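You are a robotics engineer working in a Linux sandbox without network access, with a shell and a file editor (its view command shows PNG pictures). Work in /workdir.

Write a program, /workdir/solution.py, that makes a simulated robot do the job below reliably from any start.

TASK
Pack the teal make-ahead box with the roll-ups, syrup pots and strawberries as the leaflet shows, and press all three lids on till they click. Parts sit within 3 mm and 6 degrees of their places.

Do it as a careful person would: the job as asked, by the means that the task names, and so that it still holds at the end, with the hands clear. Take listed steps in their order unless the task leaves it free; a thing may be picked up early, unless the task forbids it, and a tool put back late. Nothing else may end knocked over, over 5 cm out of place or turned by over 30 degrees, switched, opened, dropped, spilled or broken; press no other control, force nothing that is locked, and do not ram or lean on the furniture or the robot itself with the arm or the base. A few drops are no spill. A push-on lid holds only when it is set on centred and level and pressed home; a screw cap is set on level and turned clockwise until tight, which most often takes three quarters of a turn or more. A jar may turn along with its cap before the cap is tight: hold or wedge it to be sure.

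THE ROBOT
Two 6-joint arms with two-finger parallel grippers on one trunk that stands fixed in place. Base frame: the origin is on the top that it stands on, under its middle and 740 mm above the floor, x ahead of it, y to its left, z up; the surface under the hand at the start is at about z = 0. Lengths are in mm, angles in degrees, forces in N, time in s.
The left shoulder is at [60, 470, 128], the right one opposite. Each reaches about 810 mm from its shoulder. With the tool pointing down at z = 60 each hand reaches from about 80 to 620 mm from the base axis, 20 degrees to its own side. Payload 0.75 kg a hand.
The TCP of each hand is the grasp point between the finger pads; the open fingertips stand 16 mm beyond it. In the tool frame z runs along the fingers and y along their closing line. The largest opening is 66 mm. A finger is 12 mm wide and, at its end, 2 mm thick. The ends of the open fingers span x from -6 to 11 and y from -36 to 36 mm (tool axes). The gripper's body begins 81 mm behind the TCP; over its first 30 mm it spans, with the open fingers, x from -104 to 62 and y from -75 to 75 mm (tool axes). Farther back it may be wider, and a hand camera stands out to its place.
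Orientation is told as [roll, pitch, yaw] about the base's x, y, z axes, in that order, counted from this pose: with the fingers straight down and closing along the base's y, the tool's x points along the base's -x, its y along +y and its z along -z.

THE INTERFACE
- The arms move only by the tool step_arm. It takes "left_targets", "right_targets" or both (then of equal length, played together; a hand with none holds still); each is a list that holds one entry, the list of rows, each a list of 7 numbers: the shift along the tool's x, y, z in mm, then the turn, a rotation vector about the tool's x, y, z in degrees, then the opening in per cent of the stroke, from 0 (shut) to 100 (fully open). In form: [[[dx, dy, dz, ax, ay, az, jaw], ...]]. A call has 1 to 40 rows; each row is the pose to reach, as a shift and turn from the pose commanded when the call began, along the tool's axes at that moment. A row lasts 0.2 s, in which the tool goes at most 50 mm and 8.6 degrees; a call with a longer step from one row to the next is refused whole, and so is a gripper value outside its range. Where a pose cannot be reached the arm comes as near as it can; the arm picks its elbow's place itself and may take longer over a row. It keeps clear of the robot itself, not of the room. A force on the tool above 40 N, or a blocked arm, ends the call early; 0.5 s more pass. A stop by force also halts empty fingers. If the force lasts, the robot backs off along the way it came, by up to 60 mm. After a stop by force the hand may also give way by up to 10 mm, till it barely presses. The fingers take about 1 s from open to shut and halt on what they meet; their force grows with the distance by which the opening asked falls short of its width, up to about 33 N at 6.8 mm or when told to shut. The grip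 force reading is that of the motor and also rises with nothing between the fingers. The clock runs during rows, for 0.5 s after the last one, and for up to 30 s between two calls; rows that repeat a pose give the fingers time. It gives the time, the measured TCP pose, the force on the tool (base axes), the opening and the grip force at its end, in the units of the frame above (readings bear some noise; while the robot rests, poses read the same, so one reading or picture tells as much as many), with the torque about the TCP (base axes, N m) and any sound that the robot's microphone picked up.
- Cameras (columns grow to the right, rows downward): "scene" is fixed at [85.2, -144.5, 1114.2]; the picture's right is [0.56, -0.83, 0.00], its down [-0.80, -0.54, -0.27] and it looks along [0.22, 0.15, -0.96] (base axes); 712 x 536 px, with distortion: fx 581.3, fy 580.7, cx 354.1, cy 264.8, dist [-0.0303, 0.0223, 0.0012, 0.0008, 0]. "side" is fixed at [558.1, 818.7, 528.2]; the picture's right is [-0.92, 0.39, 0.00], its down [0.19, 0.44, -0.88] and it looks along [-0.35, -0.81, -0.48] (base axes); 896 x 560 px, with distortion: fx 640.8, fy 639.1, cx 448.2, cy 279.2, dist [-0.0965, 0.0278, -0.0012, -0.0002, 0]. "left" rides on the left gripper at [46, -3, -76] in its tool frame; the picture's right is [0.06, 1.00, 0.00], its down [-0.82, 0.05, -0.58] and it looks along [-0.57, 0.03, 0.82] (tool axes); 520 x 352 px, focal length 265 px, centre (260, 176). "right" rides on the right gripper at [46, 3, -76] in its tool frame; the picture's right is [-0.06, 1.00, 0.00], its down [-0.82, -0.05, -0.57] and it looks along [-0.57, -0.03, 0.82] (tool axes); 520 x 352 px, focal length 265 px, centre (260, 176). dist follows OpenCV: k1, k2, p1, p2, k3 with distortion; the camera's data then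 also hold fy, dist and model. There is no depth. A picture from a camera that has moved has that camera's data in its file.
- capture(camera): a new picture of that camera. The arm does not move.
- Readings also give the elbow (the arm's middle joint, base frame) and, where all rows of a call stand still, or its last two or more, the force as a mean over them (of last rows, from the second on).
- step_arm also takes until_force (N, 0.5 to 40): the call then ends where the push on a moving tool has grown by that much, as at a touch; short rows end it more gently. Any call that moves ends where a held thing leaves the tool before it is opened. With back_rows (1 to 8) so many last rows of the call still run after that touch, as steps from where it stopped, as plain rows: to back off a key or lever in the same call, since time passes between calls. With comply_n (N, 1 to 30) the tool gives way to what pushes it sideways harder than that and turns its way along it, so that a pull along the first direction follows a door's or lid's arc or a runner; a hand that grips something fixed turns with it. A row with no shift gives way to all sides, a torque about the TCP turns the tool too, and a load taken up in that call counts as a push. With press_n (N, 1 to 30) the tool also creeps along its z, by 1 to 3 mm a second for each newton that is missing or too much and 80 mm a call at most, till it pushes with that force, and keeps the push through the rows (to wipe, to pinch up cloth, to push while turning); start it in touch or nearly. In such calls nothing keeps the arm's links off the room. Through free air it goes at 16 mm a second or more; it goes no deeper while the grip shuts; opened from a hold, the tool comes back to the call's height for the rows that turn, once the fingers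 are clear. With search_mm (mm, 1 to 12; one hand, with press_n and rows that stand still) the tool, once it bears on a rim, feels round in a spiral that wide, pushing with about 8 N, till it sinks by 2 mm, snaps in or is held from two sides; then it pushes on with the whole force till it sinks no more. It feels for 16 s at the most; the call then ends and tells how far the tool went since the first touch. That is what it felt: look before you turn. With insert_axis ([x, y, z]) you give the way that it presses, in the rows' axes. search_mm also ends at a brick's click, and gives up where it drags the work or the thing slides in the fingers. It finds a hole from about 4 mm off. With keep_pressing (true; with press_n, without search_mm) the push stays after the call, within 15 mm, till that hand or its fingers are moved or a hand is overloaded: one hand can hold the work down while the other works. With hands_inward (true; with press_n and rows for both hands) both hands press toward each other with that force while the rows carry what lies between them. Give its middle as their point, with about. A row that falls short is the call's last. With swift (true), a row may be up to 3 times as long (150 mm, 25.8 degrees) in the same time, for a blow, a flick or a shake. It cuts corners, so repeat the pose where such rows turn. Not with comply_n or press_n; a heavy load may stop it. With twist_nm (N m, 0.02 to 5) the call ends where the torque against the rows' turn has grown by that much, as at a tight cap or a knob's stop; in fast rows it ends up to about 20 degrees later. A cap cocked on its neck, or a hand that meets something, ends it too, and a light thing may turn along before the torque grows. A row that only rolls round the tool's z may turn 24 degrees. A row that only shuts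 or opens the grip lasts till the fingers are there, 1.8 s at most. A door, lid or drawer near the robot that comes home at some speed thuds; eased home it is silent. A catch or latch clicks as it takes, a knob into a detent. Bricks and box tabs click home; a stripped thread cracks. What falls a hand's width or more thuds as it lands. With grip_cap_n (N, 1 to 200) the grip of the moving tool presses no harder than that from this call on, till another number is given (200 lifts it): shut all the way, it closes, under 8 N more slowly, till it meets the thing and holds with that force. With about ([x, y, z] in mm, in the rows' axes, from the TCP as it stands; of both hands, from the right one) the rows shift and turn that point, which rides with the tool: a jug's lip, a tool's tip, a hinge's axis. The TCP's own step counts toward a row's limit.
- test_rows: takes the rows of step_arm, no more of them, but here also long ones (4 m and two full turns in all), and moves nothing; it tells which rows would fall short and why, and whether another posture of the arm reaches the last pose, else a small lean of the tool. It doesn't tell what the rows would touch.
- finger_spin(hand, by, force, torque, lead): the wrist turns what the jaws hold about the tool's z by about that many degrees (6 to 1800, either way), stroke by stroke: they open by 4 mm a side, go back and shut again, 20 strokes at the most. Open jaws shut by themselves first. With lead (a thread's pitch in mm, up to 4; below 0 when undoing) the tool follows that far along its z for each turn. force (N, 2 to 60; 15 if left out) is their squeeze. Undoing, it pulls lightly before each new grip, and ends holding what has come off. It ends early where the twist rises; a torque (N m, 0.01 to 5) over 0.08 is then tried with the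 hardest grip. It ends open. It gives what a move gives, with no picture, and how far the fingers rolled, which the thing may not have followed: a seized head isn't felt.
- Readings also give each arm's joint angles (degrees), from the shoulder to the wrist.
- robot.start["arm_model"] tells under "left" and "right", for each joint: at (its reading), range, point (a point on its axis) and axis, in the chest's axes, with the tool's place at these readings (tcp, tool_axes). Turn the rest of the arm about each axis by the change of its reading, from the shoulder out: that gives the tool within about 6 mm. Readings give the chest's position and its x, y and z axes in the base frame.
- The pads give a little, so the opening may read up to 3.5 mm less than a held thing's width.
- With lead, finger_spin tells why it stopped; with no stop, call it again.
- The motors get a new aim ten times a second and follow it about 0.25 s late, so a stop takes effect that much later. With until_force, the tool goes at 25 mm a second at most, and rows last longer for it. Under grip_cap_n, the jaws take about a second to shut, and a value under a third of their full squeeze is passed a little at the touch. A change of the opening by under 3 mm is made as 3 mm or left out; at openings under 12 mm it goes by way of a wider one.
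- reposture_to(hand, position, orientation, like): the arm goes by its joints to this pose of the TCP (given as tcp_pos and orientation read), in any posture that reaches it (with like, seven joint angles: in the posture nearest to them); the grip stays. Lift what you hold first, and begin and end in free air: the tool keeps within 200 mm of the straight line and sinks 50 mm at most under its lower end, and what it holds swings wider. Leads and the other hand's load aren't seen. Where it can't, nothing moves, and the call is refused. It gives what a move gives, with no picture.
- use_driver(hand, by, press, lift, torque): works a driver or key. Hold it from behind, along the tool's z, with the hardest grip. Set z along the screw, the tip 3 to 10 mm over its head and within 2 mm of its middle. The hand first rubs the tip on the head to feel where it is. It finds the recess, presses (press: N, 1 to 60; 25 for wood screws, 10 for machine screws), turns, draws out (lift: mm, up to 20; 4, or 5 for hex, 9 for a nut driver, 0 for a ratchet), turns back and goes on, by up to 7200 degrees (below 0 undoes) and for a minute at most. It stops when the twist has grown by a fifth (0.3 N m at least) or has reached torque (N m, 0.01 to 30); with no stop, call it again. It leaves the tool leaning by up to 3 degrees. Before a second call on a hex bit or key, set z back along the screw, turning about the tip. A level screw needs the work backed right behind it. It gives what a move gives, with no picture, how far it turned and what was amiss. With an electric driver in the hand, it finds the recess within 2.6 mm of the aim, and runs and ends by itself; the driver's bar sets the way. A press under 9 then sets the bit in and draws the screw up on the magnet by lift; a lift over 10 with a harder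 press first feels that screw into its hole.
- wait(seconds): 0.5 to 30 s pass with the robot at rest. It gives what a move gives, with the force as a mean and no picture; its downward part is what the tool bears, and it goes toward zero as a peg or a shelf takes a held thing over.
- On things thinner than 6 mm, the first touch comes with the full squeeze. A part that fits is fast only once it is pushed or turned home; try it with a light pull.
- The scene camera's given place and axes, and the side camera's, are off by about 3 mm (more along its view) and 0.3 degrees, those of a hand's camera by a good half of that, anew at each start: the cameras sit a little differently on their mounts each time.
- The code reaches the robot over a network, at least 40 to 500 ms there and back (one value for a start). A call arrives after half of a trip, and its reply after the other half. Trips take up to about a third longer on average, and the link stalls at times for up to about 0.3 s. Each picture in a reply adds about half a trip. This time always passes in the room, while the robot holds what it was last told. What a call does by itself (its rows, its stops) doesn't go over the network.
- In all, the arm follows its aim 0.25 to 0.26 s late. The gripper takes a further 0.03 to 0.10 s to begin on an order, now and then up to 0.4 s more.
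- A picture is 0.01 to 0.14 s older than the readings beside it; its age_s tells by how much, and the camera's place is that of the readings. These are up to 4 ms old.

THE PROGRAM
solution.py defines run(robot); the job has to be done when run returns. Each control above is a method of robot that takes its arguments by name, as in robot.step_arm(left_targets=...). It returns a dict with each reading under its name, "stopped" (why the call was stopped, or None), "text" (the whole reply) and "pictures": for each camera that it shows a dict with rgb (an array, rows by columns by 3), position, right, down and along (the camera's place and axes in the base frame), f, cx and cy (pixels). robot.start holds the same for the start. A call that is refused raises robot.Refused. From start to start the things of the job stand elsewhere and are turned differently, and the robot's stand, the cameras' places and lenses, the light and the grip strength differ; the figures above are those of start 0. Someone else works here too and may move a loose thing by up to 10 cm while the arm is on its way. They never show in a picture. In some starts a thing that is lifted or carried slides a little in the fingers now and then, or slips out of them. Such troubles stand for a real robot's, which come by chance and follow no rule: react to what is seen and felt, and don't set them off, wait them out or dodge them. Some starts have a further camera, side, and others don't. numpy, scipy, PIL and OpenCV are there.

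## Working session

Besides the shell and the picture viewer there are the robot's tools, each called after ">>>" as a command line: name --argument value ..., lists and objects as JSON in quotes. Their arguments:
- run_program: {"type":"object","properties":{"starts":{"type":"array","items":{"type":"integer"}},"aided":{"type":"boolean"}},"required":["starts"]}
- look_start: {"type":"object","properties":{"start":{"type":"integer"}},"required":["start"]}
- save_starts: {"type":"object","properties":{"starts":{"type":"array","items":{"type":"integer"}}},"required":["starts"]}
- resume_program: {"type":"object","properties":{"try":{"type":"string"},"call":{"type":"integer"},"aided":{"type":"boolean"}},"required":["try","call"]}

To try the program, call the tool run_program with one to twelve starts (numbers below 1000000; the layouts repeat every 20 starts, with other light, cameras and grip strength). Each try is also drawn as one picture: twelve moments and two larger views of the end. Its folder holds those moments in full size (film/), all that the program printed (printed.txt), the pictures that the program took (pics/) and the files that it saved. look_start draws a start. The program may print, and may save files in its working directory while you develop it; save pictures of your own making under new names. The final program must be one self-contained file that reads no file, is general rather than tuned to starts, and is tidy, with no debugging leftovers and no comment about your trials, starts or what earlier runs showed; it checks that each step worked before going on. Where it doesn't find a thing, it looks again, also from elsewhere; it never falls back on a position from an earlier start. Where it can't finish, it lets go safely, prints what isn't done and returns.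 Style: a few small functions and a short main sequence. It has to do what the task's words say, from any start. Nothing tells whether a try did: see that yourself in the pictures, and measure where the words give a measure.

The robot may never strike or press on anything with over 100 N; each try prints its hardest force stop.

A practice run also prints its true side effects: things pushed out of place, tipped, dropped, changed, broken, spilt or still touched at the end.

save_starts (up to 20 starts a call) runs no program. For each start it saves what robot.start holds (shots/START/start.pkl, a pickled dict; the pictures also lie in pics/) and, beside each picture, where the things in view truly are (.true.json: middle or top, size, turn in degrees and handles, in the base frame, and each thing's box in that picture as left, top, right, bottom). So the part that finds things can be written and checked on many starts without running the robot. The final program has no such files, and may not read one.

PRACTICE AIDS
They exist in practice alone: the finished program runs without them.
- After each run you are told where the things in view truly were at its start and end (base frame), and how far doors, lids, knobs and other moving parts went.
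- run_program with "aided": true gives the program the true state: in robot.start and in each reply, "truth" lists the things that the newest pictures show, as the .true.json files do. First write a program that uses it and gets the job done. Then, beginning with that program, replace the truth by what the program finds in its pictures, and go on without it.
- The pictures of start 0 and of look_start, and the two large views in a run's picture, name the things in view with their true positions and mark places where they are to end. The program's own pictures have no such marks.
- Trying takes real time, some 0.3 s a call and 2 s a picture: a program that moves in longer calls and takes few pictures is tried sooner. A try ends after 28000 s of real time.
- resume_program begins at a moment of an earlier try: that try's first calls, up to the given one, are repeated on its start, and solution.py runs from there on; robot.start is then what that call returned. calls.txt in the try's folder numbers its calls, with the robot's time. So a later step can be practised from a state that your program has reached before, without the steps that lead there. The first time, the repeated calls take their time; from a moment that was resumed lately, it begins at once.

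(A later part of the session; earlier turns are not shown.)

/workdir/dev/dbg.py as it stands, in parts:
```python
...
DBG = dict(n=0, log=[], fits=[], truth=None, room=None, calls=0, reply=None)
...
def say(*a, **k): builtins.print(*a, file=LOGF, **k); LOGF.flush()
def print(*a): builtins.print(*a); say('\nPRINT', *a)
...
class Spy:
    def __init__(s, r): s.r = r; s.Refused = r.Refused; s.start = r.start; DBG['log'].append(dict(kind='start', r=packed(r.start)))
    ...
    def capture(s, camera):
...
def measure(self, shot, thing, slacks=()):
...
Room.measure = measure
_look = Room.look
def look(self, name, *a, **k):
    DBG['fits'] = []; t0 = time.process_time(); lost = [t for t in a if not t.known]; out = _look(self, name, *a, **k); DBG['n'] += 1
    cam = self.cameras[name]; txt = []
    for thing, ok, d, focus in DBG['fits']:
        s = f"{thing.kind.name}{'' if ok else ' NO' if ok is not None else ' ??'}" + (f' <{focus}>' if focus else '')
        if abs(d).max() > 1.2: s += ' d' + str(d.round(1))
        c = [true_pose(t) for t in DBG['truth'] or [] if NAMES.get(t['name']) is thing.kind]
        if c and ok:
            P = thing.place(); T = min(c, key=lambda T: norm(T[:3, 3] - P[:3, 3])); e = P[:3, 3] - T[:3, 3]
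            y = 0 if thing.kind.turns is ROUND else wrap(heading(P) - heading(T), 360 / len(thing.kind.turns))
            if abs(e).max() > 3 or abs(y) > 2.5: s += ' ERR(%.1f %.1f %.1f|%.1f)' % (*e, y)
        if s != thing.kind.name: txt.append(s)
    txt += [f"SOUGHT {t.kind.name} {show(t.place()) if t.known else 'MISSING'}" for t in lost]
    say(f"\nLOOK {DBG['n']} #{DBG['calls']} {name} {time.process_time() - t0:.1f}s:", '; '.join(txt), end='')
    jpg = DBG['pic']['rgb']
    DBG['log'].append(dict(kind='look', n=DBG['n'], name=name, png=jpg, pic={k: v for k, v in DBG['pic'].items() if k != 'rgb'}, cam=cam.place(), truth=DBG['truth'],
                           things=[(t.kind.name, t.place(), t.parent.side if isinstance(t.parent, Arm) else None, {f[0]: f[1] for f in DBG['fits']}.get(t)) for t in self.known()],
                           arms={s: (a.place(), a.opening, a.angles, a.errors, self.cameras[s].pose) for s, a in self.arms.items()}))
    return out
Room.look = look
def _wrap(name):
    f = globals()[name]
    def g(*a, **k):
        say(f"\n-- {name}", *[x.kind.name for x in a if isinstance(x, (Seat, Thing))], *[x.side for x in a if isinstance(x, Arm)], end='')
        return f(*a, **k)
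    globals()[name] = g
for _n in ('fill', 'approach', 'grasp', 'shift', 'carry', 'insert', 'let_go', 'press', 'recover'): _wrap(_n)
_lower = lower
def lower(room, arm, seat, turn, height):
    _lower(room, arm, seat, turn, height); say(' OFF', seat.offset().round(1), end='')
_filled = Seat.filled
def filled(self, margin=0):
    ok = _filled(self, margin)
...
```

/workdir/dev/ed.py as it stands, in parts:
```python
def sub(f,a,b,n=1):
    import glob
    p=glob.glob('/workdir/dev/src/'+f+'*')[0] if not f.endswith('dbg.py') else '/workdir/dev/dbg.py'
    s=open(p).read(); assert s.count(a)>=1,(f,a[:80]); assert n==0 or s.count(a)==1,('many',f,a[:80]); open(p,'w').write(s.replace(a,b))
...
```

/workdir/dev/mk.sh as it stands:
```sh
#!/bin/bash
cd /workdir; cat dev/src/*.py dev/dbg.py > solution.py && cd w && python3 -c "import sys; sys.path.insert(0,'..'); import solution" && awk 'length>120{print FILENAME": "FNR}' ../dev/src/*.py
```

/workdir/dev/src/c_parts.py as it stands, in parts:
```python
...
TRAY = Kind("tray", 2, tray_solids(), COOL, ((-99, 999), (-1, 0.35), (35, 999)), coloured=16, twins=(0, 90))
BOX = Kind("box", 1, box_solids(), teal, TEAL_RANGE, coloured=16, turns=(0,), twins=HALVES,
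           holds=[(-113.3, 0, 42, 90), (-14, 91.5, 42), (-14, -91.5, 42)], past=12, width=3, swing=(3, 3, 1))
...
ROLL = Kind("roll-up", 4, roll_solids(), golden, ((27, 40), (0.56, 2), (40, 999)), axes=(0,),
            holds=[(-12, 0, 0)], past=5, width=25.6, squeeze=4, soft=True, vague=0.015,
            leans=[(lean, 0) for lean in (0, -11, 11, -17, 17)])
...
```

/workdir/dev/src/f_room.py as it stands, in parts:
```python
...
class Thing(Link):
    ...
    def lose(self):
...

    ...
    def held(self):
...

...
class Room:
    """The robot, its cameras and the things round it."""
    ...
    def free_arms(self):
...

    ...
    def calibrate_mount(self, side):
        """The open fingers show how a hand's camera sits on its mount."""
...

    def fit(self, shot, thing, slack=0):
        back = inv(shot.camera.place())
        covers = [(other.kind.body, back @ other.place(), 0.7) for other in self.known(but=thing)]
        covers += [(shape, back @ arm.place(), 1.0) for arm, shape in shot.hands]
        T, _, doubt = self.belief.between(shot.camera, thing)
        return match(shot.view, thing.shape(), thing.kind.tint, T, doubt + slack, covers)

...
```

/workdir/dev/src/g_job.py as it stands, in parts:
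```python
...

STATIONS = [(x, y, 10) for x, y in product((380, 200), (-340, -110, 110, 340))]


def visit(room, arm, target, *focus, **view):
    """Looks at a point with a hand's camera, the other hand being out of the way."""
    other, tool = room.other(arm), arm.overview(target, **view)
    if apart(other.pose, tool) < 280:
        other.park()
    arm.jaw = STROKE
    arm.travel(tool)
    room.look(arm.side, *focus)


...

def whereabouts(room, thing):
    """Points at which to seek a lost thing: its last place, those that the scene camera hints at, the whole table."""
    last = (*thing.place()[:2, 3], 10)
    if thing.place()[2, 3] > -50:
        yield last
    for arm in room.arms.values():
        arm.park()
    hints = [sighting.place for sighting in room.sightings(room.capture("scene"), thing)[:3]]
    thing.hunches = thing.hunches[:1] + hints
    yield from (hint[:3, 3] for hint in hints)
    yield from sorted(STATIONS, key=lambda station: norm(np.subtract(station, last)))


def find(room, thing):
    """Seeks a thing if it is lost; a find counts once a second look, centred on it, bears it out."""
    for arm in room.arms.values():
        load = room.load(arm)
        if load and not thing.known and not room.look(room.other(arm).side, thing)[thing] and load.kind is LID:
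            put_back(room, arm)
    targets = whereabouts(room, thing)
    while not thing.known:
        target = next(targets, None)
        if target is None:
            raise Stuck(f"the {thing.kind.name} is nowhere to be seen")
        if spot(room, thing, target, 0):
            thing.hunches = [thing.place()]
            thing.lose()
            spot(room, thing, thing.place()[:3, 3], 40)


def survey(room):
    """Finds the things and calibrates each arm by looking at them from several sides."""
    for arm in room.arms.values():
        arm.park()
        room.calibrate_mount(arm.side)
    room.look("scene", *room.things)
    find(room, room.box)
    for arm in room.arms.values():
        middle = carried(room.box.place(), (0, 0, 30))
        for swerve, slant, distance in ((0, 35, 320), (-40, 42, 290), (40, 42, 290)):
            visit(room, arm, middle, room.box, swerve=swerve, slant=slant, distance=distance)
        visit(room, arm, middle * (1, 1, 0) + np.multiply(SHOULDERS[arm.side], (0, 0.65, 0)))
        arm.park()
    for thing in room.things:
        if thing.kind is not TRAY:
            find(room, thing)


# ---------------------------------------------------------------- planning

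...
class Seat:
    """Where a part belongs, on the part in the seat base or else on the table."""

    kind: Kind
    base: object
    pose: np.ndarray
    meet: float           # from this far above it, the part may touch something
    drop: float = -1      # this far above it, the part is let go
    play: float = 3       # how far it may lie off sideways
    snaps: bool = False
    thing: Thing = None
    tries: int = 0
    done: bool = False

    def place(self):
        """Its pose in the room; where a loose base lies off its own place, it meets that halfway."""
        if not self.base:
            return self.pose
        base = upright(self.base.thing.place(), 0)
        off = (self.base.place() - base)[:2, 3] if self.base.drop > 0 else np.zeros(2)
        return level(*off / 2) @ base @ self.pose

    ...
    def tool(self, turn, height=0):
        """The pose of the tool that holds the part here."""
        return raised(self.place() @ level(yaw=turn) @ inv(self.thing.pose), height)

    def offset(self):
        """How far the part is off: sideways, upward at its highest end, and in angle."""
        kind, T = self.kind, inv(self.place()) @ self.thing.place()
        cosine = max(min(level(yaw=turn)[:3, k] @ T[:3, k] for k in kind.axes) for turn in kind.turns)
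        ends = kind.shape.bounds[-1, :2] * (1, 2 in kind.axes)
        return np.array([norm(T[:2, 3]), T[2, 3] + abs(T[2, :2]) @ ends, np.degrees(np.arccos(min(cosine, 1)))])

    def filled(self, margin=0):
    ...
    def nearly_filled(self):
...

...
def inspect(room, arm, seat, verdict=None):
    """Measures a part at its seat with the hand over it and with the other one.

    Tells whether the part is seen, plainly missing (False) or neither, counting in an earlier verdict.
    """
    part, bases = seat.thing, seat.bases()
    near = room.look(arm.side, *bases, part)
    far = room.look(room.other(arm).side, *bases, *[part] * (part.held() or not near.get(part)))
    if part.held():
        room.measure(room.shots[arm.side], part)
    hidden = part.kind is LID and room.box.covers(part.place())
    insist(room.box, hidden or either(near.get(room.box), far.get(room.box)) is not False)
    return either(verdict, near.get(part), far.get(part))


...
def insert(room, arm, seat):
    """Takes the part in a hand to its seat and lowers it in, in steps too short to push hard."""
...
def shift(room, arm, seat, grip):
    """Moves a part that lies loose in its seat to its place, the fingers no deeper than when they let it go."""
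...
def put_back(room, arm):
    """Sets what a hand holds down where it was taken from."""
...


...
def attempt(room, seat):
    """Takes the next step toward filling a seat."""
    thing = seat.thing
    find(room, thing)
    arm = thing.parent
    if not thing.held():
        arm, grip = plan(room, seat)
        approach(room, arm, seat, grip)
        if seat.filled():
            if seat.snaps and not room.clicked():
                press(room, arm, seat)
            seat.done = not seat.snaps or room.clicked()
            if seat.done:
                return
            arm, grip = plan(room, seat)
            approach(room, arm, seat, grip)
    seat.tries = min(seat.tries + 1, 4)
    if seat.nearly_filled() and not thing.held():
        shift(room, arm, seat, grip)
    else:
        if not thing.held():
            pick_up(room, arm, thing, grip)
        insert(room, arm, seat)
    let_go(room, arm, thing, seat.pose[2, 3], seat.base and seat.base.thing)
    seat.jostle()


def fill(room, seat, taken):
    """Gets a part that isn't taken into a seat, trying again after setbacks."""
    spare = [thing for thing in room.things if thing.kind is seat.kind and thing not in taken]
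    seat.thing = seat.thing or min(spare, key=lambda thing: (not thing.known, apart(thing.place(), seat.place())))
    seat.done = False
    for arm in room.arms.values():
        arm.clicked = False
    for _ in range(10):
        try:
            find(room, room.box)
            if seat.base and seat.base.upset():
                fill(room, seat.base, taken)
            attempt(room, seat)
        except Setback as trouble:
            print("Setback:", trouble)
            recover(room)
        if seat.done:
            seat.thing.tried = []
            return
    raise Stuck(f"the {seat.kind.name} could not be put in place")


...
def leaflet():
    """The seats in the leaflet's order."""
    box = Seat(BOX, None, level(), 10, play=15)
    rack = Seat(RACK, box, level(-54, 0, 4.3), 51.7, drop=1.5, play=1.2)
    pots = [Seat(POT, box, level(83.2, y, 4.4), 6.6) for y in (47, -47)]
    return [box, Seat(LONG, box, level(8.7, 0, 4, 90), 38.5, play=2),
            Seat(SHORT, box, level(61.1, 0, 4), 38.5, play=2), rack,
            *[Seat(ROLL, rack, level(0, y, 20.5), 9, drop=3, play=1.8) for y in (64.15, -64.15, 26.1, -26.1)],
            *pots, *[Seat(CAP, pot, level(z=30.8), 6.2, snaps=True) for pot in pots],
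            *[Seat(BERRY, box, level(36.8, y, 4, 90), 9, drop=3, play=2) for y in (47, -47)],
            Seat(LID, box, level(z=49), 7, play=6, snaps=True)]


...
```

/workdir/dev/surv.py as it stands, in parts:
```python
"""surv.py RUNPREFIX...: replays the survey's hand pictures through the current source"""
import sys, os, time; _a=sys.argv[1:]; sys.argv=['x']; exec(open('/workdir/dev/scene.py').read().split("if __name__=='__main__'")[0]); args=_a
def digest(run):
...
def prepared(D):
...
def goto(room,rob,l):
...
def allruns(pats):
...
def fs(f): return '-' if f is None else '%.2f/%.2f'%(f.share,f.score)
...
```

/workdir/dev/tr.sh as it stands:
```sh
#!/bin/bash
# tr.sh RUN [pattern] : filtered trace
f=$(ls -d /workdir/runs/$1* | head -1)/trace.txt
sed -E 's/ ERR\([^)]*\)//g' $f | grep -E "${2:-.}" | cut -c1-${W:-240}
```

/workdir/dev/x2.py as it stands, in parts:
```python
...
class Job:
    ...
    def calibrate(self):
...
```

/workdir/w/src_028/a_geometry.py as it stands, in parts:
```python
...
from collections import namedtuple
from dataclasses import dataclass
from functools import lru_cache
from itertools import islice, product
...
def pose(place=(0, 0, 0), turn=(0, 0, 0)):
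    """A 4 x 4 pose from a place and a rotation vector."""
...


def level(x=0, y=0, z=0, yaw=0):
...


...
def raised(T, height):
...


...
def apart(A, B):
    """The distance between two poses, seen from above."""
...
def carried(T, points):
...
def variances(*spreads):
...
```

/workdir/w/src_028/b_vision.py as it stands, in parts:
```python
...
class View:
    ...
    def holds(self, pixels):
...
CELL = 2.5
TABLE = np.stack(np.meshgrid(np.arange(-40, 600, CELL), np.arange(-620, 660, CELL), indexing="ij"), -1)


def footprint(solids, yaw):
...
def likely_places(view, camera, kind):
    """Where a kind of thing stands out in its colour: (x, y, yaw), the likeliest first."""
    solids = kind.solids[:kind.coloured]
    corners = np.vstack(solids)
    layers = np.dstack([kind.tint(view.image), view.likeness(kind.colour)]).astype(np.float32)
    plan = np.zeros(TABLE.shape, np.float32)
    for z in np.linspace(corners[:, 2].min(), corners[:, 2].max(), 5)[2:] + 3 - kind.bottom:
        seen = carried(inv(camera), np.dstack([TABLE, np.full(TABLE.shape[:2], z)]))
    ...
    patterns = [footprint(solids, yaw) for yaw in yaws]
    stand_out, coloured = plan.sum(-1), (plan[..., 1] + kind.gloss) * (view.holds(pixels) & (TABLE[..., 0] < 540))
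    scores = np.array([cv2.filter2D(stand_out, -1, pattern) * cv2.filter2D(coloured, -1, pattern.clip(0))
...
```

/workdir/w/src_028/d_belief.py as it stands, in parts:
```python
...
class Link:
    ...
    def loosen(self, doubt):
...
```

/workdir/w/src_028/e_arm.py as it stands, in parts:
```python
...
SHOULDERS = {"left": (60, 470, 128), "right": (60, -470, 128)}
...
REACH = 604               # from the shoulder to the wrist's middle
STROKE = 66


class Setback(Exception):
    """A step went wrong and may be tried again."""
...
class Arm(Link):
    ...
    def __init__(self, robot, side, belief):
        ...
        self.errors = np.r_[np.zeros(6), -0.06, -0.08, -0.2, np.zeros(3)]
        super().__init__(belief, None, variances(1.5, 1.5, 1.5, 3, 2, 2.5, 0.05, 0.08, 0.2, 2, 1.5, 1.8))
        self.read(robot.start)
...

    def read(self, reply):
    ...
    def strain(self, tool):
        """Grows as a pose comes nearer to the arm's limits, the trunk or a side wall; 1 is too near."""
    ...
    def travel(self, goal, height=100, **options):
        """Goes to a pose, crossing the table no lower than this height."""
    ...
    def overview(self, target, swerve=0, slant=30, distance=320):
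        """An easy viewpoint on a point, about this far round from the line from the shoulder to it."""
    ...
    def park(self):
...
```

```bash
cd /workdir && for s in 38 46 48 50 51 53 44 45; do echo == $s; W=200 dev/tr.sh 028_start$s '^CHECK (rack|roll)|^-- (shift|fill rack)' | grep -v 'tries 0' | sed -E 's/ +/ /g; s/CHECK //; s/offset //' | cut -c1-150; done
```

```text
== 38
-- fill rack
rack True [1.2 0.73 0.23] tries 1 rel [ -1. 0.6 0.4 0.3 0.1 179.9] TRUE in box (-56.0 0.0 4.0 | 0.0 tilt 0.0) 0
roll-up True [0.36 0.8 0.52] tries 1 rel [ 0.1 0.4 0.7 0.1 -0.2 0.5] TRUE in box (-55.0 -65.0 21.0 | 1.0 tilt 0.0) 13
rack False [1.91 0.96 0.2 ] tries 1 rel [ -1.9 0.4 0.6 0.1 0.3 179.9] TRUE in box (-56.0 0.0 4.0 | 0.0 tilt 0.0) 0
-- fill rack
rack False [2.05 1.02 0.18] tries 1 rel [ -2. 0.6 0.7 0. 0.3 179.9] TRUE in box (-56.0 0.0 4.0 | 0.0 tilt 0.0) 0
-- shift rack left
rack True [0.77 1.1 0.2 ] tries 2 rel [ 0.5 0.6 0.9 -0.1 -0.2 -179.8] TRUE in box (-54.0 0.0 4.0 | 1.0 tilt 0.0) 0
roll-up True [0.26 0.57 0.07] tries 1 rel [ 0.2 0.2 0.5 -0. 0.1 0. ] TRUE in box (-55.0 63.0 21.0 | 1.0 tilt 0.0) 10
roll-up True [0.4 1.04 0.3 ] tries 1 rel [0.1 0.4 0.8 0. 0.3 0.2] TRUE in box (-54.0 -27.0 21.0 | 1.0 tilt 0.0) 10
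roll-up True [1.18 0.48 0.17] tries 1 rel [ 0.3 1.1 0.4 -0.1 0.1 -0.1] TRUE in box (-55.0 24.0 21.0 | 1.0 tilt 0.0) 12
== 46
-- fill rack
rack False [2.04 0.96 0.31] tries 1 rel [ -1.9 -0.7 0.5 0.1 -0.5 -180. ] TRUE in box (-56.0 -1.0 4.0 | 0.0 tilt 0.0) 0
-- shift rack left
rack False [2.17 0.91 0.32] tries 2 rel [ -2.2 -0.2 0.4 -0.1 0.5 179.9] TRUE in box (-56.0 -0.0 4.0 | -1.0 tilt 0.0) 0
-- shift rack left
rack False [2.06 0.99 0.32] tries 3 rel [ -2. 0.6 0.4 -0.1 0.5 179.9] TRUE in box (-56.0 1.0 4.0 | 0.0 tilt 0.0) 0
-- shift rack left
rack True [1.22 0.93 0.32] tries 4 rel [ -1.1 -0.5 0.4 -0.1 0.5 179.9] TRUE in box (-55.0 -0.0 4.0 | 0.0 tilt 0.0) 0
roll-up True [0.9 0.56 0.13] tries 1 rel [-0.2 0.9 0.5 0.1 0.1 0.1] TRUE in box (-55.1 -65.0 21.0 | 0.0 tilt 0.0) 3
roll-up False [2.65 0.58 0.49] tries 1 rel [-0.4 -2.6 0.5 -0. -0.1 -0.5] TRUE in box (-53.9 63.0 21.0 | 0.0 tilt 0.0) 12
-- shift roll-up left
roll-up False [2.78 1.01 0.2 ] tries 2 rel [ 0.6 -2.7 0.9 0. -0.2 -0.1] TRUE in box (-53.9 64.0 21.0 | -1.0 tilt 0.0) 15
-- shift roll-up left
roll-up False [3.27 1.11 0.58] tries 3 rel [ 0.4 -3.2 0.8 -0. -0.4 0.4] TRUE in box (-53.9 65.0 20.0 | -1.0 tilt 0.0) 15
-- shift roll-up left
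roll-up True [2.38 1.55 0.54] tries 4 rel [-0. -2.4 1.1 -0.1 -0.5 0.2] TRUE in box (-53.9 64.0 20.0 | -1.0 tilt 0.0) 15
rack False [3.33 1.29 0.41] tries 4 rel [ -1.5 3. 0.6 -0.3 0.6 179.7] TRUE in box (-55.0 3.0 4.0 | -1.0 tilt 0.0) 0
-- fill rack
rack False [3.3 1.3 0.42] tries 4 rel [ -1.5 3. 0.6 -0.3 0.6 179.6] TRUE in box (-55.0 3.0 4.0 | -1.0 tilt 0.0) 0
-- shift rack left
rack True [0.65 1.35 0.58] tries 4 rel [ -0.6 0.3 0.3 -0.3 0.9 179.9] TRUE in box (-54.0 -0.1 4.0 | 0.0 tilt 0.0) 0
roll-up True [0.6 0.9 0.4] tries 1 rel [-0.5 0.4 0.6 -0. -0.4 -0. ] TRUE in box (-53.5 -27.1 21.0 | 0.0 tilt 0.0) 13
roll-up True [1.13 0.53 0.48] tries 1 rel [-0. 1.1 0.1 -0.2 0.5 0. ] TRUE in box (-53.6 23.9 21.0 | 0.0 tilt 0.0) 12
== 48
-- fill rack
rack True [1.32 0.44 0.33] tries 1 rel [ -1.3 0.4 0.1 -0. -0.4 -179.7] TRUE in box (-56.0 1.0 4.0 | 0.0 tilt 0.0) 0
roll-up True [0.65 0.54 0.26] tries 1 rel [0. 0.6 0.5 0.1 0.1 0.2] TRUE in box (-55.1 -64.0 21.0 | 0.0 tilt 0.0) 12
rack False [2.19 1.02 0.28] tries 1 rel [ -2.1 0.5 0.6 0.1 -0.4 -179.7] TRUE in box (-56.0 1.0 4.0 | 0.0 tilt 0.0) 0
-- fill rack
rack False [2.2 1.06 0.32] tries 1 rel [ -2.2 0.4 0.5 0.2 -0.5 -179.7] TRUE in box (-56.0 1.0 4.0 | 0.0 tilt 0.0) 0
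-- shift rack left
rack True [1.58 1.58 0.61] tries 2 rel [ -0.5 1.5 0.6 -0.7 0.6 179.9] TRUE in box (-54.0 1.9 4.0 | 0.0 tilt 0.0) 0
roll-up True [0.62 0.62 0.34] tries 1 rel [ 0.6 0.3 0.4 -0. 0.2 0.2] TRUE in box (-53.9 65.0 21.0 | 0.0 tilt 0.0) 12
roll-up True [0.49 0.78 0.45] tries 1 rel [-0.1 -0.5 0.5 0. 0.4 -0.2] TRUE in box (-54.4 -25.1 21.0 | -1.0 tilt 0.0) 13
roll-up True [0.35 0.51 0.03] tries 1 rel [ 0.3 0.1 0.5 -0. 0. 0. ] TRUE in box (-54.5 27.0 21.0 | 0.0 tilt 0.0) 12
== 50
-- fill rack
rack False [2.55 0.9 0.21] tries 1 rel [ -2.5 0.6 0.6 -0.3 -0.1 179.9] TRUE in box (-56.0 0.0 4.0 | 0.0 tilt 0.0) 0
-- shift rack left
rack False [2.08 0.94 0.3 ] tries 2 rel [ -1.1 1.8 0.7 0.3 0.1 -179.8] TRUE in box (-55.0 1.0 4.0 | 0.0 tilt 0.0) 0
-- shift rack left
rack True [0.93 1.15 0.29] tries 3 rel [ -0.8 0.5 0.7 0.4 -0.2 -179.9] TRUE in box (-54.0 0.0 4.0 | 0.0 tilt 0.0) 0
roll-up True [0.64 0.79 0.89] tries 1 rel [0.5 0.4 0.6 0.1 0.2 0.9] TRUE in box (-53.0 -65.0 21.0 | 1.0 tilt 0.0) 12
roll-up False [2.97 1.33 0.23] tries 1 rel [ 0.4 -2.9 1.2 0. 0.2 -0.1] TRUE in box (-54.0 63.0 21.0 | 0.0 tilt 0.0) 5
-- shift roll-up left
roll-up False [3.01 0.84 0.65] tries 2 rel [ 0.2 -3. 0.7 -0.1 -0.1 0.6] TRUE in box (-54.0 65.0 21.0 | -1.0 tilt 0.0) 13
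-- shift roll-up left
rack False [2.55 1.16 0.34] tries 3 rel [ -0.9 2.4 0.6 -0.5 0.3 179.9] TRUE in box (-54.0 2.0 4.0 | 0.0 tilt 0.0) 0
-- fill rack
rack False [2.74 1.22 0.34] tries 3 rel [ -1. 2.5 0.7 -0.5 0.3 179.9] TRUE in box (-54.0 2.0 4.0 | 0.0 tilt 0.0) 0
-- shift rack left
rack True [0.27 1.38 0.43] tries 4 rel [ -0.3 0. 0.8 -0.3 0.4 179.6] TRUE in box (-53.0 -1.0 4.0 | 0.0 tilt 0.0) 0
roll-up True [1.3 1.09 0.35] tries 3 rel [0.9 0.9 0.8 0.1 0.3 0.2] TRUE in box (-53.0 62.0 21.0 | 0.0 tilt 0.0) 13
roll-up True [1.08 0.15 0.09] tries 1 rel [-1. 0.5 0.1 0. 0. 0.1] TRUE in box (-52.0 -28.0 21.0 | 0.0 tilt 0.0) 13
roll-up True [1.67 0.47 0.58] tries 1 rel [-0.1 1.7 0. 0. 0.6 0.2] TRUE in box (-53.0 24.0 21.0 | 0.0 tilt 0.0) 12
== 51
-- fill rack
rack False [2.03 0.84 0.46] tries 1 rel [ -2. 0.1 0.7 0.2 0. 179.5] TRUE in box (-56.0 0.0 4.0 | -1.0 tilt 0.0) 0
-- shift rack left
rack True [0.67 1.01 0.11] tries 2 rel [ -0.3 0.6 0.9 0.2 -0.1 180. ] TRUE in box (-54.0 0.0 4.0 | 0.0 tilt 0.0) 0
roll-up True [1.46 0.95 0.2 ] tries 1 rel [1.3 0.7 0.9 0.1 0.1 0.2] TRUE in box (-55.0 -65.0 21.0 | 0.0 tilt 0.0) 10
roll-up False [2.97 0.91 0.58] tries 1 rel [-0.1 -3. 0.6 -0. 0.4 -0.4] TRUE in box (-54.0 63.0 21.0 | 0.0 tilt 0.0) 10
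-- shift roll-up left
roll-up False [2.91 1.53 0.45] tries 2 rel [ 0.2 -2.9 1.2 -0.1 -0.4 -0.1] TRUE in box (-54.0 65.0 21.0 | 0.0 tilt 0.0) 13
-- shift roll-up left
roll-up False [2.67 1.21 0.41] tries 3 rel [ 0.3 -2.7 1.2 -0.1 -0. -0.4] TRUE in box (-54.0 65.0 21.0 | 0.0 tilt 0.0) 12
-- shift roll-up left
rack False [2.86 0.72 0.09] tries 2 rel [ -0.8 2.8 0.7 0.1 0. 179.9] TRUE in box (-55.0 2.0 4.0 | 0.0 tilt 0.0) 0
-- fill rack
rack False [3.08 0.78 0.18] tries 2 rel [ -0.9 2.9 0.7 0.1 0. 179.8] TRUE in box (-55.0 2.0 4.0 | 0.0 tilt 0.0) 0
-- shift rack left
rack True [1.23 1.08 0.37] tries 3 rel [ -1.2 0.1 0.9 0.2 -0.1 179.6] TRUE in box (-55.0 0.0 4.0 | 0.0 tilt 0.0) 0
roll-up True [1.6 2.29 0.78] tries 4 rel [ 0.8 -1.4 1.7 -0.2 -0.7 0.4] TRUE in box (-55.0 63.0 21.0 | 0.0 tilt 0.0) 13
roll-up True [1.28 0.67 0.12] tries 1 rel [ 1. 0.8 0.6 0. -0.1 0.1] TRUE in box (-56.0 -27.0 21.0 | 0.0 tilt 0.0) 13
roll-up True [1.22 0.61 0.28] tries 1 rel [ 0.6 1.1 0.4 -0.1 -0.3 -0. ] TRUE in box (-55.0 25.0 21.0 | 0.0 tilt 0.0) 12
== 53
-- fill rack
rack False [1.79 0.59 0.29] tries 1 rel [ -0.9 -1.5 0.3 -0.4 -0.1 179.8] TRUE in box (-54.0 -2.0 4.0 | 0.0 tilt 0.0) 0
-- shift rack left
rack False [1.62 0.41 0.16] tries 2 rel [ 0.6 -1.5 0.3 0. -0.1 179.8] TRUE in box (-53.0 -2.0 4.0 | 0.0 tilt 0.0) 0
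-- shift rack left
rack False [2.49 0.4 0.27] tries 3 rel [ 0.7 -2.4 0.3 -0. -0.1 179.7] TRUE in box (-53.0 -3.0 4.0 | 0.0 tilt 0.0) 0
-- shift rack left
rack True [1.77 0.31 0.15] tries 4 rel [ 0.3 -1.7 0.2 0. 0.1 -179.9] TRUE in box (-53.0 -2.0 4.0 | 0.0 tilt 0.0) 0
roll-up True [1.91 0.76 0.23] tries 1 rel [0.9 1.7 0.6 0.1 0.2 0.1] TRUE in box (-54.0 -67.0 21.0 | 0.0 tilt 0.0) 5
roll-up True [1.89 0.23 1.8 ] tries 1 rel [ 1.9 -0.3 0.2 0. 0.1 1.8] TRUE in box (-54.0 61.0 21.0 | 0.0 tilt 0.0) 12
roll-up True [1.75 0.1 0.29] tries 1 rel [-0.6 1.7 -0.1 -0. 0.3 0.1] TRUE in box (-53.0 -29.0 21.0 | 0.0 tilt 0.0) 10
roll-up True [1.9 0.49 0.05] tries 1 rel [-0.1 1.9 0.5 0. -0. 0. ] TRUE in box (-53.0 23.0 21.0 | 0.0 tilt 0.0) 9
== 44
-- fill rack
rack False [1.47 0.73 0.1 ] tries 1 rel [ -1.4 -0.2 0.7 0.1 -0. 179.9] TRUE in box (-55.0 -1.0 4.0 | 0.0 tilt 0.0) 0
-- shift rack left
rack True [0.96 0.79 0.12] tries 2 rel [ -0.7 -0.7 0.8 -0. -0. 179.9] TRUE in box (-54.0 -0.9 4.0 | 0.0 tilt 0.0) 0
roll-up True [1.54 0.62 0.17] tries 1 rel [-0. 1.5 0.5 0.1 -0.2 -0. ] TRUE in box (-53.9 -65.9 21.0 | 0.0 tilt 0.0) 12
roll-up True [1.19 0.57 0.36] tries 1 rel [0.3 1.1 0.4 0. 0.2 0.3] TRUE in box (-54.1 62.1 21.0 | 0.0 tilt 0.0) 12
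roll-up True [0.44 0.52 0.32] tries 1 rel [-0.3 0.3 0.4 -0. -0.2 0.3] TRUE in box (-53.5 -26.9 21.0 | 0.0 tilt 0.0) 13
roll-up True [0.58 0.41 0.44] tries 1 rel [ 0.2 0.5 0.3 -0.1 0.1 0.4] TRUE in box (-54.4 25.1 21.0 | 1.0 tilt 0.0) 13
== 45
-- fill rack
rack True [0.8 1.01 0.42] tries 1 rel [ -0.3 0.7 0.4 -0.6 0.3 180. ] TRUE in box (-54.0 0.0 4.0 | 0.0 tilt 0.0) 0
roll-up True [1.22 0.49 0.3 ] tries 1 rel [-0.5 -1.1 0.4 0. 0.1 0.3] TRUE in box (-53.0 -63.0 21.0 | 0.0 tilt 0.0) 12
roll-up True [1.74 0.37 0.11] tries 1 rel [ 1.3 -1.1 0.3 -0. -0.1 -0.1] TRUE in box (-54.0 65.0 21.0 | 0.0 tilt 0.0) 12
roll-up True [1.5 0.57 0.29] tries 1 rel [ 0.6 -1.4 0.3 0. 0.3 -0.1] TRUE in box (-54.0 -25.0 21.0 | 0.0 tilt 0.0) 13
roll-up True [1.62 0.85 0.41] tries 1 rel [-1.4 0.7 0.7 -0. -0.1 0.4] TRUE in box (-52.0 25.0 21.0 | -179.0 tilt 0.0) 1
```

```bash
cd /workdir && grep -n "fill rack" runs/028_start46/trace.txt | head -2; awk '/-- fill rack/{f=1} f{print} /-- fill roll/{if(f) exit}' runs/028_start46/trace.txt | sed -E 's/ ERR\([^)]*\)//g; s/ +/ /g' | python3 -c "
import sys,re
for l in sys.stdin:
    l=l.rstrip()
    if l.startswith('LOOK'):
        h,t=l.split('s:',1); l=h.rsplit(' ',1)[0]+':'+';'.join(p for p in t.split(';') if 'rack' in p or 'box <' in p or 'OFF' in p)
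    print(l[:230])" | sed -n 14,110p
```

```text
154:-- fill rack
417:-- fill rack
 #137 t=209 l (390.8 382.0 39.3 | 93.3 tilt 0.2) o3.0 F[-1.5, -0.3, 1.8] g32.8 {'grip_cap_n': 200}
 #138 t=211 l (389.5 382.7 62.5 | 93.3 tilt 0.6) o3.0 F[0.4, 0.2, -3.1] g32.8 miss [-1.3 0.8 -1.8]
LOOK 51 #139 left: rack <0.96/0.91/2 0.96/0.91/0>
-- insert rack left
-- carry rack left
 #140 t=214 l (388.8 384.3 112.8 | 93.3 tilt 0.9) o3.0 F[0.9, 0.0, -3.0] g32.8 miss [-0.5 0.5 -2. ]
 #141 t=220 l (195.7 51.3 113.4 | 90.6 tilt 1.1) o3.0 F[-1.7, 4.1, -1.6] g33.1 miss [ 0.4 -1.1 -0.7]
LOOK 52 #142 left: box <0.84/0.56/0 ->; rack <0.91/0.89/1 0.91/0.90/0>
LOOK 53 #143 right: box <0.92/0.86/2 0.92/0.86/1>; rack <0.91/0.79/3 0.91/0.79/1>
 #144 t=222 l (196.2 52.2 102.4 | 90.4 tilt 0.5) o3.0 F[0.6, -3.9, -0.9] g33.2 miss [ 0.8 -0.5 -1.9]
 #145 t=223 l (196.1 51.8 95.1 | 90.0 tilt 0.4) o3.0 F[-0.7, -0.3, -0.7] g33.5 miss [ 0.7 -0.9 0.8]
LOOK 54 #146 left: box <0.99/0.91/2 0.99/0.98/0>; rack <0.92/0.89/0 0.92/0.89/0>
LOOK 55 #147 right: box <0.90/0.85/1 0.92/0.86/0>; rack <0.89/0.79/1 0.90/0.80/1>
 #148 t=225 l (195.8 53.4 91.5 | 90.0 tilt 0.7) o3.0 F[1.3, -0.9, 0.5] g32.7 miss [ 0.5 0.6 -0.7] OFF [ 0.8 53.3 0.3]
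 #149 t=227 l (195.4 53.9 85.1 | 90.1 tilt 0.5) o3.0 F[0.1, -0.8, 0.2] g33.3 miss [0.1 1.1 0.3]
LOOK 56 #150 left: box <0.99/0.95/1 1.00/0.99/1>; rack <0.94/0.89/1 0.94/0.90/0>
LOOK 57 #151 right: box <0.85/0.83/1 0.88/0.84/0>; rack <0.88/0.80/1 0.88/0.80/1> OFF [ 2.1 46.5 0.1]
 #152 t=229 l (195.6 53.1 78.0 | 90.1 tilt 0.4) o3.0 F[0.2, -0.8, 1.5] g32.5 miss [0.3 0.2 0.4] OFF [ 0.4 39.7 0.1]
 #153 t=231 l (195.9 51.9 70.7 | 90.1 tilt 0.5) o3.0 F[0.4, -0.6, -0.3] g33.0 miss [ 0.7 -0.9 0.1] OFF [ 1.2 32.5 0.1]
 #154 t=232 l (195.5 52.4 64.9 | 90.2 tilt 0.5) o3.0 F[-0.3, -0.4, 0.3] g33.6 miss [ 0.2 -0.4 1.3] OFF [ 0.5 26.6 0.1]
 #155 t=233 l (194.9 53.3 58.0 | 90.2 tilt 0.5) o3.0 F[-0.2, -0.1, 0.2] g33.2 miss [-0.4 0.4 1.3] OFF [ 0.6 19.7 0.1]
 #156 t=235 l (195.2 51.7 50.3 | 90.2 tilt 0.6) o3.0 F[-0.6, 0.1, 0.8] g33.0 miss [-0.1 -1.1 0.6] OFF [ 1.1 11.9 0. ]
 #157 t=236 l (195.0 52.8 43.7 | 90.2 tilt 0.4) o3.0 F[0.0, 0.4, 0.7] g33.3 miss [-0.3 -0.1 1.1] OFF [0.4 5.5 0.2]
 #158 t=237 l (194.7 52.8 40.1 | 90.2 tilt 0.5) o3.0 F[0.3, -1.0, 1.1] g33.7 miss [-0.6 -0.1 0.2]
LOOK 58 #159 left: rack <0.97/0.92/0 0.97/0.92/0>
LOOK 59 #160 right: box <0.89/0.86/1 0.90/0.86/0>; rack <0.92/0.83/0 0.92/0.84/0> OFF [1.2 2.1 0.1]
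 #161 t=239 l (194.9 53.2 39.9 | 90.2 tilt 0.6) o3.0 F[-0.4, -0.9, 0.5] g32.8 miss [-0.5 0.3 -0. ]
-- let_go rack box left
 #162 t=240 l (194.9 53.2 39.8 | 90.2 tilt 0.6) o19.1 F[0.7, 0.8, 0.1] g0.1
 #163 t=243 l (195.0 54.7 95.9 | 90.2 tilt 0.4) o19.1 F[-0.7, -1.2, -1.3] g0.0 miss [-0.1 2.1 -0.1]
-- approach rack left
 #164 t=244 l (197.3 87.1 146.0 | 90.2 tilt 0.4) o66.0 F[0.8, -4.0, 0.0] g0.1 miss [2.6 0.6 0.7]
LOOK 60 #165 left: box <0.87/0.82/1 0.87/0.82/0>; rack <0.95/0.87/3 0.95/0.87/1> d[ 1.8 0. 0.5 0.3 0. -0.1]
 #166 t=246 l (195.3 53.0 95.7 | 90.2 tilt 0.3) o66.0 F[-0.7, 3.4, -1.1] g0.1 miss [ 0.4 0.3 -0.3]
LOOK 61 #167 left: box <0.87/0.80/1 0.87/0.80/1>; rack <0.99/0.93/0 0.99/0.93/0>
LOOK 62 #168 right: box <0.92/0.87/1 0.92/0.87/0>; rack
CHECK rack False offset [2.04 0.96 0.31] tries 1 rel [ -1.9 -0.7 0.5 0.1 -0.5 -180. ] TRUE in box (-56.0 -1.0 4.0 | 0.0 tilt 0.0) 0
-- shift rack left
-- grasp rack left
 #169 t=249 l (195.0 51.6 94.8 | 90.3 tilt 0.1) o19.8 F[-0.7, 1.2, 0.2] g0.1
 #170 t=251 l (194.9 51.7 66.3 | 90.4 tilt 0.2) o19.8 F[-0.5, -0.7, 1.7] g0.0 {'until_force': 15} miss [ 0.1 -1.2 0.5]
LOOK 63 #171 left: rack <0.97/0.90/0 0.97/0.90/0>
 #172 t=254 l (193.4 53.2 42.9 | 90.6 tilt 0.1) o19.8 F[-0.2, 0.1, 1.7] g0.0 {'until_force': 15} miss [-1.4 0.2 0.7]
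 #173 t=255 l (193.6 54.1 41.6 | 90.4 tilt 0.2) o3.0 F[0.8, -2.0, 6.5] g33.1 {'grip_cap_n': 200}
 #174 t=256 l (193.7 54.0 42.0 | 90.1 tilt 0.3) o3.0 F[-0.8, 3.5, -0.2] g33.2 miss [-1.8 1.9 -0.6]
LOOK 64 #175 left: rack <0.97/0.93/2 0.97/0.93/0>
LOOK 65 #176 right: box <0.89/0.86/0 0.89/0.85/0>; rack <0.85/0.79/0 0.85/0.79/0>
 #177 t=258 l (194.1 53.6 42.3 | 90.3 tilt 0.5) o3.0 F[-1.8, 2.4, 0.7] g32.7 miss [-1.3 0.7 -0.1]
 #178 t=259 l (194.1 53.6 42.2 | 90.1 tilt 0.4) o3.0 F[-1.4, 2.9, -1.2] g33.4 miss [-1.3 0.8 -0.3]
 #179 t=260 l (194.8 53.8 42.2 | 90.2 tilt 0.5) o3.0 F[-0.5, 1.0, 0.4] g33.3 miss [-0.6 1. -0.2]
-- let_go rack box left
 #180 t=261 l (194.9 53.7 42.2 | 90.5 tilt 0.5) o19.1 F[-0.2, 2.4, 0.2] g0.2
 #181 t=263 l (195.7 53.8 95.0 | 90.9 tilt 0.6) o19.1 F[-0.5, 0.1, -0.7] g0.1 miss [ 1. 0.5 -1. ]
-- approach rack left
 #182 t=265 l (195.0 87.8 144.7 | 90.8 tilt 0.3) o65.7 F[0.5, -3.0, 1.0] g0.1 miss [ 0.3 0.7 -0.6]
LOOK 66 #183 left: box <0.88/0.81/1 0.88/0.81/1>; rack <0.96/0.87/2 0.96/0.88/1> d[ 1.3 -0.3 0.3 0.2 -0. -0.4]
 #184 t=267 l (193.1 53.4 96.0 | 90.4 tilt 0.1) o65.7 F[-0.6, 3.4, -0.6] g0.1 miss [-2.2 0.4 0. ]
LOOK 67 #185 left: box <0.88/0.78/1 0.86/0.80/1>; rack <0.98/0.91/0 0.98/0.92/0>
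LOOK 68 #186 right: box <0.92/0.87/0 0.92/0.87/0>; rack
CHECK rack False offset [2.17 0.91 0.32] tries 2 rel [ -2.2 -0.2 0.4 -0.1 0.5 179.9] TRUE in box (-56.0 -0.0 4.0 | -1.0 tilt 0.0) 0
-- shift rack left
-- grasp rack left
 #187 t=270 l (193.2 52.3 96.0 | 90.4 tilt 0.2) o19.8 F[-1.2, 2.5, -0.5] g0.1
 #188 t=272 l (195.6 51.4 67.1 | 90.1 tilt 0.3) o19.8 F[0.3, -0.2, 0.6] g0.1 {'until_force': 15} miss [ 0.4 -1.7 1.4]
LOOK 69 #189 left: rack <0.97/0.91/0 0.97/0.91/0>
 #190 t=274 l (196.1 53.3 42.5 | 90.2 tilt 0.2) o19.8 F[-0.5, -0.6, 1.7] g0.1 {'until_force': 15} miss [1. 0.1 0.3]
 #191 t=276 l (195.7 53.4 42.2 | 90.2 tilt 0.1) o3.0 F[-0.3, -0.7, 6.6] g33.1 {'grip_cap_n': 200}
 #192 t=277 l (195.7 53.3 42.6 | 90.2 tilt 0.5) o3.0 F[-1.2, 2.5, -0.4] g33.0 miss [ 0.3 2.2 -0.7]
LOOK 70 #193 left: rack <0.97/0.91/2 0.97/0.91/0>
LOOK 71 #194 right: box <0.90/0.87/0 0.90/0.86/0>; rack <0.86/0.80/0 0.86/0.80/0>
 #195 t=279 l (195.8 53.0 42.7 | 90.2 tilt 0.4) o3.0 F[-1.1, 1.6, -1.2] g32.5 miss [ 0.4 0.8 -0.4]
-- let_go rack box left
 #196 t=280 l (195.9 53.4 42.6 | 90.3 tilt 0.7) o19.1 F[-1.3, 3.2, 0.3] g0.1
 #197 t=282 l (196.9 52.0 94.1 | 90.4 tilt 1.0) o19.1 F[0.6, -0.1, -1.5] g0.1 miss [ 1. -0.8 -1.9]
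-- approach rack left
 #198 t=284 l (194.4 83.7 146.1 | 90.1 tilt 0.3) o65.7 F[1.6, -3.0, 0.0] g0.1 miss [-1.3 -3.7 0.8]
LOOK 72 #199 left: box <0.89/0.81/1 0.88/0.80/0>; rack <0.97/0.90/1 0.97/0.90/1>
 #200 t=286 l (197.5 54.2 93.9 | 90.3 tilt 0.2) o65.7 F[-0.9, 3.4, -0.2] g0.1 miss [ 1.3 1.2 -2.1]
LOOK 73 #201 left: box <0.88/0.78/2 0.87/0.80/1>; rack <0.99/0.92/0 0.99/0.93/0>
LOOK 74 #202 right: box <0.93/0.88/0 0.94/0.88/0>; rack
CHECK rack False offset [2.06 0.99 0.32] tries 3 rel [ -2. 0.6 0.4 -0.1 0.5 179.9] TRUE in box (-56.0 1.0 4.0 | 0.0 tilt 0.0) 0
-- shift rack left
-- grasp rack left
 #203 t=288 l (197.6 51.9 93.9 | 90.3 tilt 0.4) o19.1 F[-0.7, 1.8, 0.4] g0.1
 #204 t=291 l (195.3 54.1 66.4 | 90.5 tilt 0.2) o19.1 F[0.2, 0.0, 1.2] g0.1 {'until_force': 15} miss [-0.7 1.1 0.6]
LOOK 75 #205 left: rack <0.99/0.90/1 0.98/0.90/0>
 #206 t=293 l (196.2 53.1 41.7 | 89.9 tilt 0.3) o19.1 F[-0.2, -0.2, 1.3] g0.1 {'until_force': 15} miss [ 0.2 0.1 -0.5]
 #207 t=294 l (195.8 53.3 41.4 | 89.9 tilt 0.2) o3.0 F[-0.4, -0.5, 7.4] g32.4 {'grip_cap_n': 200}
 #208 t=295 l (194.7 52.7 41.9 | 90.0 tilt 0.5) o3.0 F[0.0, 1.1, -0.9] g32.8 miss [-0.7 1.4 -0.7]
LOOK 76 #209 left: rack <0.98/0.93/3 0.98/0.93/0>
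LOOK 77 #210 right: box <0.89/0.87/0 0.90/0.87/0>; rack <0.91/0.82/0 0.92/0.83/0>
 #211 t=297 l (194.5 52.5 42.3 | 90.1 tilt 0.7) o3.0 F[-1.0, 2.6, -0.6] g32.9 miss [-0.8 0.2 0.1]
-- let_go rack box left
 #212 t=298 l (194.6 52.3 42.4 | 90.1 tilt 0.7) o19.1 F[-0.1, 1.5, 0.7] g0.1
 #213 t=301 l (195.0 52.9 96.4 | 90.1 tilt 0.8) o19.1 F[0.0, 1.4, -2.4] g0.0 miss [0.7 1.1 0.5]
-- approach rack left
 #214 t=302 l (193.3 86.0 144.4 | 89.8 tilt 0.1) o65.7 F[0.8, -3.1, 0.2] g0.1 miss [-1.4 -0.2 -0.9]
```

```bash
cd /workdir && cat > w/e1.py <<'EOF'
import sys; sys.path.insert(0,'/workdir/dev'); from ed import *
sub('a_','from dataclasses import dataclass\n','from contextlib import suppress\nfrom dataclasses import dataclass\n')
sub('b_','''TABLE = np.stack(np.meshgrid(np.arange(-40, 600, CELL), np.arange(-620, 660, CELL), indexing="ij"), -1)
''','''TABLE = np.stack(np.meshgrid(np.arange(-40, 600, CELL), np.arange(-620, 660, CELL), indexing="ij"), -1)
OPEN_TABLE = (TABLE[..., 0] > 50) & (TABLE[..., 0] < 540) & (norm(TABLE, axis=2) > 90)
''')
sub('b_','(view.holds(pixels) & (TABLE[..., 0] < 540))','(view.holds(pixels) & OPEN_TABLE)')
sub('e_','''STROKE = 66
''','''STROKE = 66
ARM_DOUBT = variances(1.5, 1.5, 1.5, 3, 2, 2.5, 0.05, 0.08, 0.2, 2, 1.5, 1.8)
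''')
sub('e_','super().__init__(belief, None, variances(1.5, 1.5, 1.5, 3, 2, 2.5, 0.05, 0.08, 0.2, 2, 1.5, 1.8))','super().__init__(belief, None, ARM_DOUBT)')
sub('f_','''    def fit(self, shot, thing, slack=0):''','''    def calibrate_arm(self, arm):
        """Measures the box with a hand's camera; tells whether that agrees with what was believed of the arm."""
        shot, doubt = self.capture(arm.side), self.belief.doubt.copy()
        narrow = self.fit(shot, self.box)
        arm.loosen(ARM_DOUBT)
        self.box.loosen(BOX.doubt(4, 0, 0))
        wide = self.fit(shot, self.box)
        agrees = not (narrow and wide) or wide.score < narrow.score + 0.06 and narrow.surprise < 20
        if agrees:
            self.belief.doubt = doubt
        seen = self.measure(shot, self.box)
        if seen is False:
            self.box.lose()
        return agrees and seen

    def fit(self, shot, thing, slack=0):''')
cut('g_','def visit(room','def whereabouts','''def visit(room, arm, target, *view):
    """Points a hand's camera at a target as well as it can, the other hand being out of the way."""
    other, tool = room.other(arm), arm.overview(target, *view)
    if apart(other.pose, tool) < 280:
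        other.park()
    arm.jaw = STROKE
    with suppress(Setback):
        arm.travel(tool)


def spot(room, thing, target, swerve=0):
    """Looks for a thing round a point, with the free hand that gets there best."""
    arm = min(room.free_arms(), key=lambda arm: arm.strain(arm.overview(target)))
    visit(room, arm, target, swerve)
    return room.look(arm.side, thing)[thing]


''')
sub('g_','if spot(room, thing, target, 0):','if spot(room, thing, target):')
cut('g_','def survey(room','# ---------------------------------------------------------------- planning','''def calibrate(room, arm):
    """Looks at the box from several sides, till each of them agrees with the others."""
    agreed = 0
    for view in VIEWS * 3:
        find(room, room.box)
        visit(room, arm, carried(room.box.place(), (0, 0, 30)), *view)
        agreed = agreed + 1 if room.calibrate_arm(arm) else 1
        if agreed == len(VIEWS):
            return


def survey(room):
    """Finds the things from above, calibrates the arms, and has each find borne out from near by."""
    for arm in room.arms.values():
        arm.park()
        room.calibrate_mount(arm.side)
    room.look("scene", *room.things)
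    for arm in room.arms.values():
        calibrate(room, arm)
        visit(room, arm, room.box.place()[:3, 3] + np.multiply(SHOULDERS[arm.side], (0, 0.65, 0)))
        room.look(arm.side)
        arm.park()
    for thing in room.things:
        if thing.kind is not TRAY:
            if thing.rough and not spot(room, thing, thing.place()[:3, 3]):
                thing.lose()
            find(room, thing)


''')
sub('g_','''(-340, -110, 110, 340))]
''','''(-340, -110, 110, 340))]
VIEWS = [(40, 42, 290), (0, 55, 350), (-36, 55, 350), (-40, 42, 290)]     # swerve, slant and distance
''')
# seats
sub('g_','''    snaps: bool = False
''','''    stress: tuple = (1, 1)  # how much a miss along x and along y counts
    snaps: bool = False
''')
sub('g_','''    tries: int = 0
''','''    lead: tuple = (0, 0)  # how far it is aimed off, against the misses so far
    tries: int = 0
''')
sub('g_','return raised(self.place() @ level(yaw=turn) @ inv(self.thing.pose), height)','return self.place() @ level(*self.lead, height, turn) @ inv(self.thing.pose)')
sub('g_','''        return np.array([norm(T[:2, 3]), T[2, 3] + abs(T[2, :2]) @ ends, np.degrees(np.arccos(min(cosine, 1)))])
''','''        angle = np.degrees(np.arccos(min(cosine, 1)))
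        return np.array([norm(T[:2, 3] * self.stress), T[2, 3] + abs(T[2, :2]) @ ends, angle])

    def aim_off(self):
        """Makes up for a small miss the next time."""
        miss = (inv(self.place()) @ self.thing.place())[:2, 3] * np.minimum(self.stress, 1) ** 2
        if norm(miss) < 4:
            self.lead = np.clip(self.lead - 0.6 * miss, -2, 2)
''')
sub('g_','''    if seat.nearly_filled() and not thing.held():
        shift(room, arm, seat, grip)
''','''    if seat.nearly_filled() and not thing.held():
        seat.aim_off()
        shift(room, arm, seat, grip)
''')
sub('g_','''            seat.thing.tried = []
''','''            seat.thing.tried, seat.lead = [], (0, 0)
''')
sub('g_','51.7, drop=1.5, play=1.2)','51.7, drop=1.5, play=1.2, stress=(0.7, 1.1))')
sub('g_','''            *[Seat(ROLL, rack, level(0, y, 20.5), 9, drop=3, play=1.8) for y in (64.15, -64.15, 26.1, -26.1)],
''','''            *[Seat(ROLL, rack, level(0, y, 20.5), 9, drop=3, play=1.8, stress=(1, 0.3))
              for y in (64.15, -64.15, 26.1, -26.1)],
''')
sub('g_','''    if part.held():
        room.measure(room.shots[arm.side], part)
''','''    if part.held():
        room.measure(room.shots[arm.side], part)
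        if part.pose[2, 2] > -0.82:
            put_back(room, arm)
            raise Setback(f"the {part.kind.name} has tipped in the fingers")
''')
EOF
python3 w/e1.py && python3 - <<'EOF'
import re
p='/workdir/dev/dbg.py'; s=open(p).read()
s=s.replace("Room.look = look\n","""Room.look = look
_cal = Room.calibrate_arm
def cal(self, arm):
    DBG['fits'] = []; scores = []; f0 = Room.fit
    def spy(s, *a): f = f0(s, *a); scores.append('-' if f is None else '%.2f/%.2f/%.0f' % (f.share, f.score, f.surprise)); return f
    Room.fit = spy
    try: ok = _cal(self, arm)
    finally: Room.fit = f0
    DBG['n'] += 1; say(f"\\nLOOK {DBG['n']} #{DBG['calls']} {arm.side} 0s: CAL <{ok} {' '.join(scores)}>", end=''); record(self, arm.side)
    return ok
Room.calibrate_arm = cal
""")
a=s.index("    jpg = DBG['pic']['rgb']"); b=s.index("    return out\nRoom.look")
body=s[a:b]
s=s[:a]+"    record(self, name)\n"+s[b:]
s=s.replace("_look = Room.look\n","def record(self, name):\n    cam = self.cameras[name]\n"+body+"_look = Room.look\n")
open(p,'w').write(s)
EOF
dev/mk.sh; cat > dev/surv2.py <<'EOF'
import sys; exec(open('/workdir/dev/surv.py').read().rsplit('\nif __name__',1)[0])
for run in allruns(args):
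    D=digest(run); room,rob=prepared(D); out=[]; again=[]
    for ns in ((2,3,4),(6,7,8)):
        agreed=0
        for n in ns*3:
            l=D['looks'][n-1]; goto(room,rob,l); ok=room.calibrate_arm(room.arms[l['name']]); agreed=agreed+1 if ok else 1; out.append('+' if ok else '-')
            if agreed==3: break
        out.append(' ')
    for n in (2,3,4,6,7,8):
        l=D['looks'][n-1]; goto(room,rob,l); again.append(fs(room.fit(room.capture(l['name']),room.box)))
    print(run,''.join(out),' | ',' '.join(again),flush=True)
EOF
OMP_NUM_THREADS=1 python3 dev/surv2.py 025_start14 026_start14 027_start16 028_start41 028_start50 028_start51 028_start44 028_start45
```

```text
025_start14 +-+-++ +++   |  0.59/0.63 0.80/0.73 0.59/0.64 0.85/0.72 0.78/0.71 0.83/0.77
026_start14 +-++ +-++   |  0.56/0.59 0.85/0.76 0.62/0.63 0.83/0.75 0.91/0.75 0.86/0.77
027_start16 +-++ +++   |  0.57/0.63 0.79/0.69 0.58/0.59 0.89/0.79 0.88/0.78 0.90/0.85
028_start41 +-++ +++   |  0.58/0.65 0.84/0.81 0.70/0.73 0.72/0.70 0.68/0.65 0.86/0.79
028_start50 +++ +-++   |  0.73/0.61 0.71/0.65 0.80/0.73 0.73/0.74 0.81/0.75 0.88/0.85
028_start51 +-++ +++   |  0.75/0.61 0.74/0.60 0.78/0.68 0.94/0.80 0.83/0.75 0.92/0.86
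028_start44 +++ +++   |  0.69/0.61 0.76/0.67 0.54/0.59 0.95/0.86 0.73/0.75 0.94/0.90
028_start45 +++ +++   |  0.91/0.83 0.65/0.68 0.96/0.84 0.91/0.69 0.93/0.68 0.63/0.58
```

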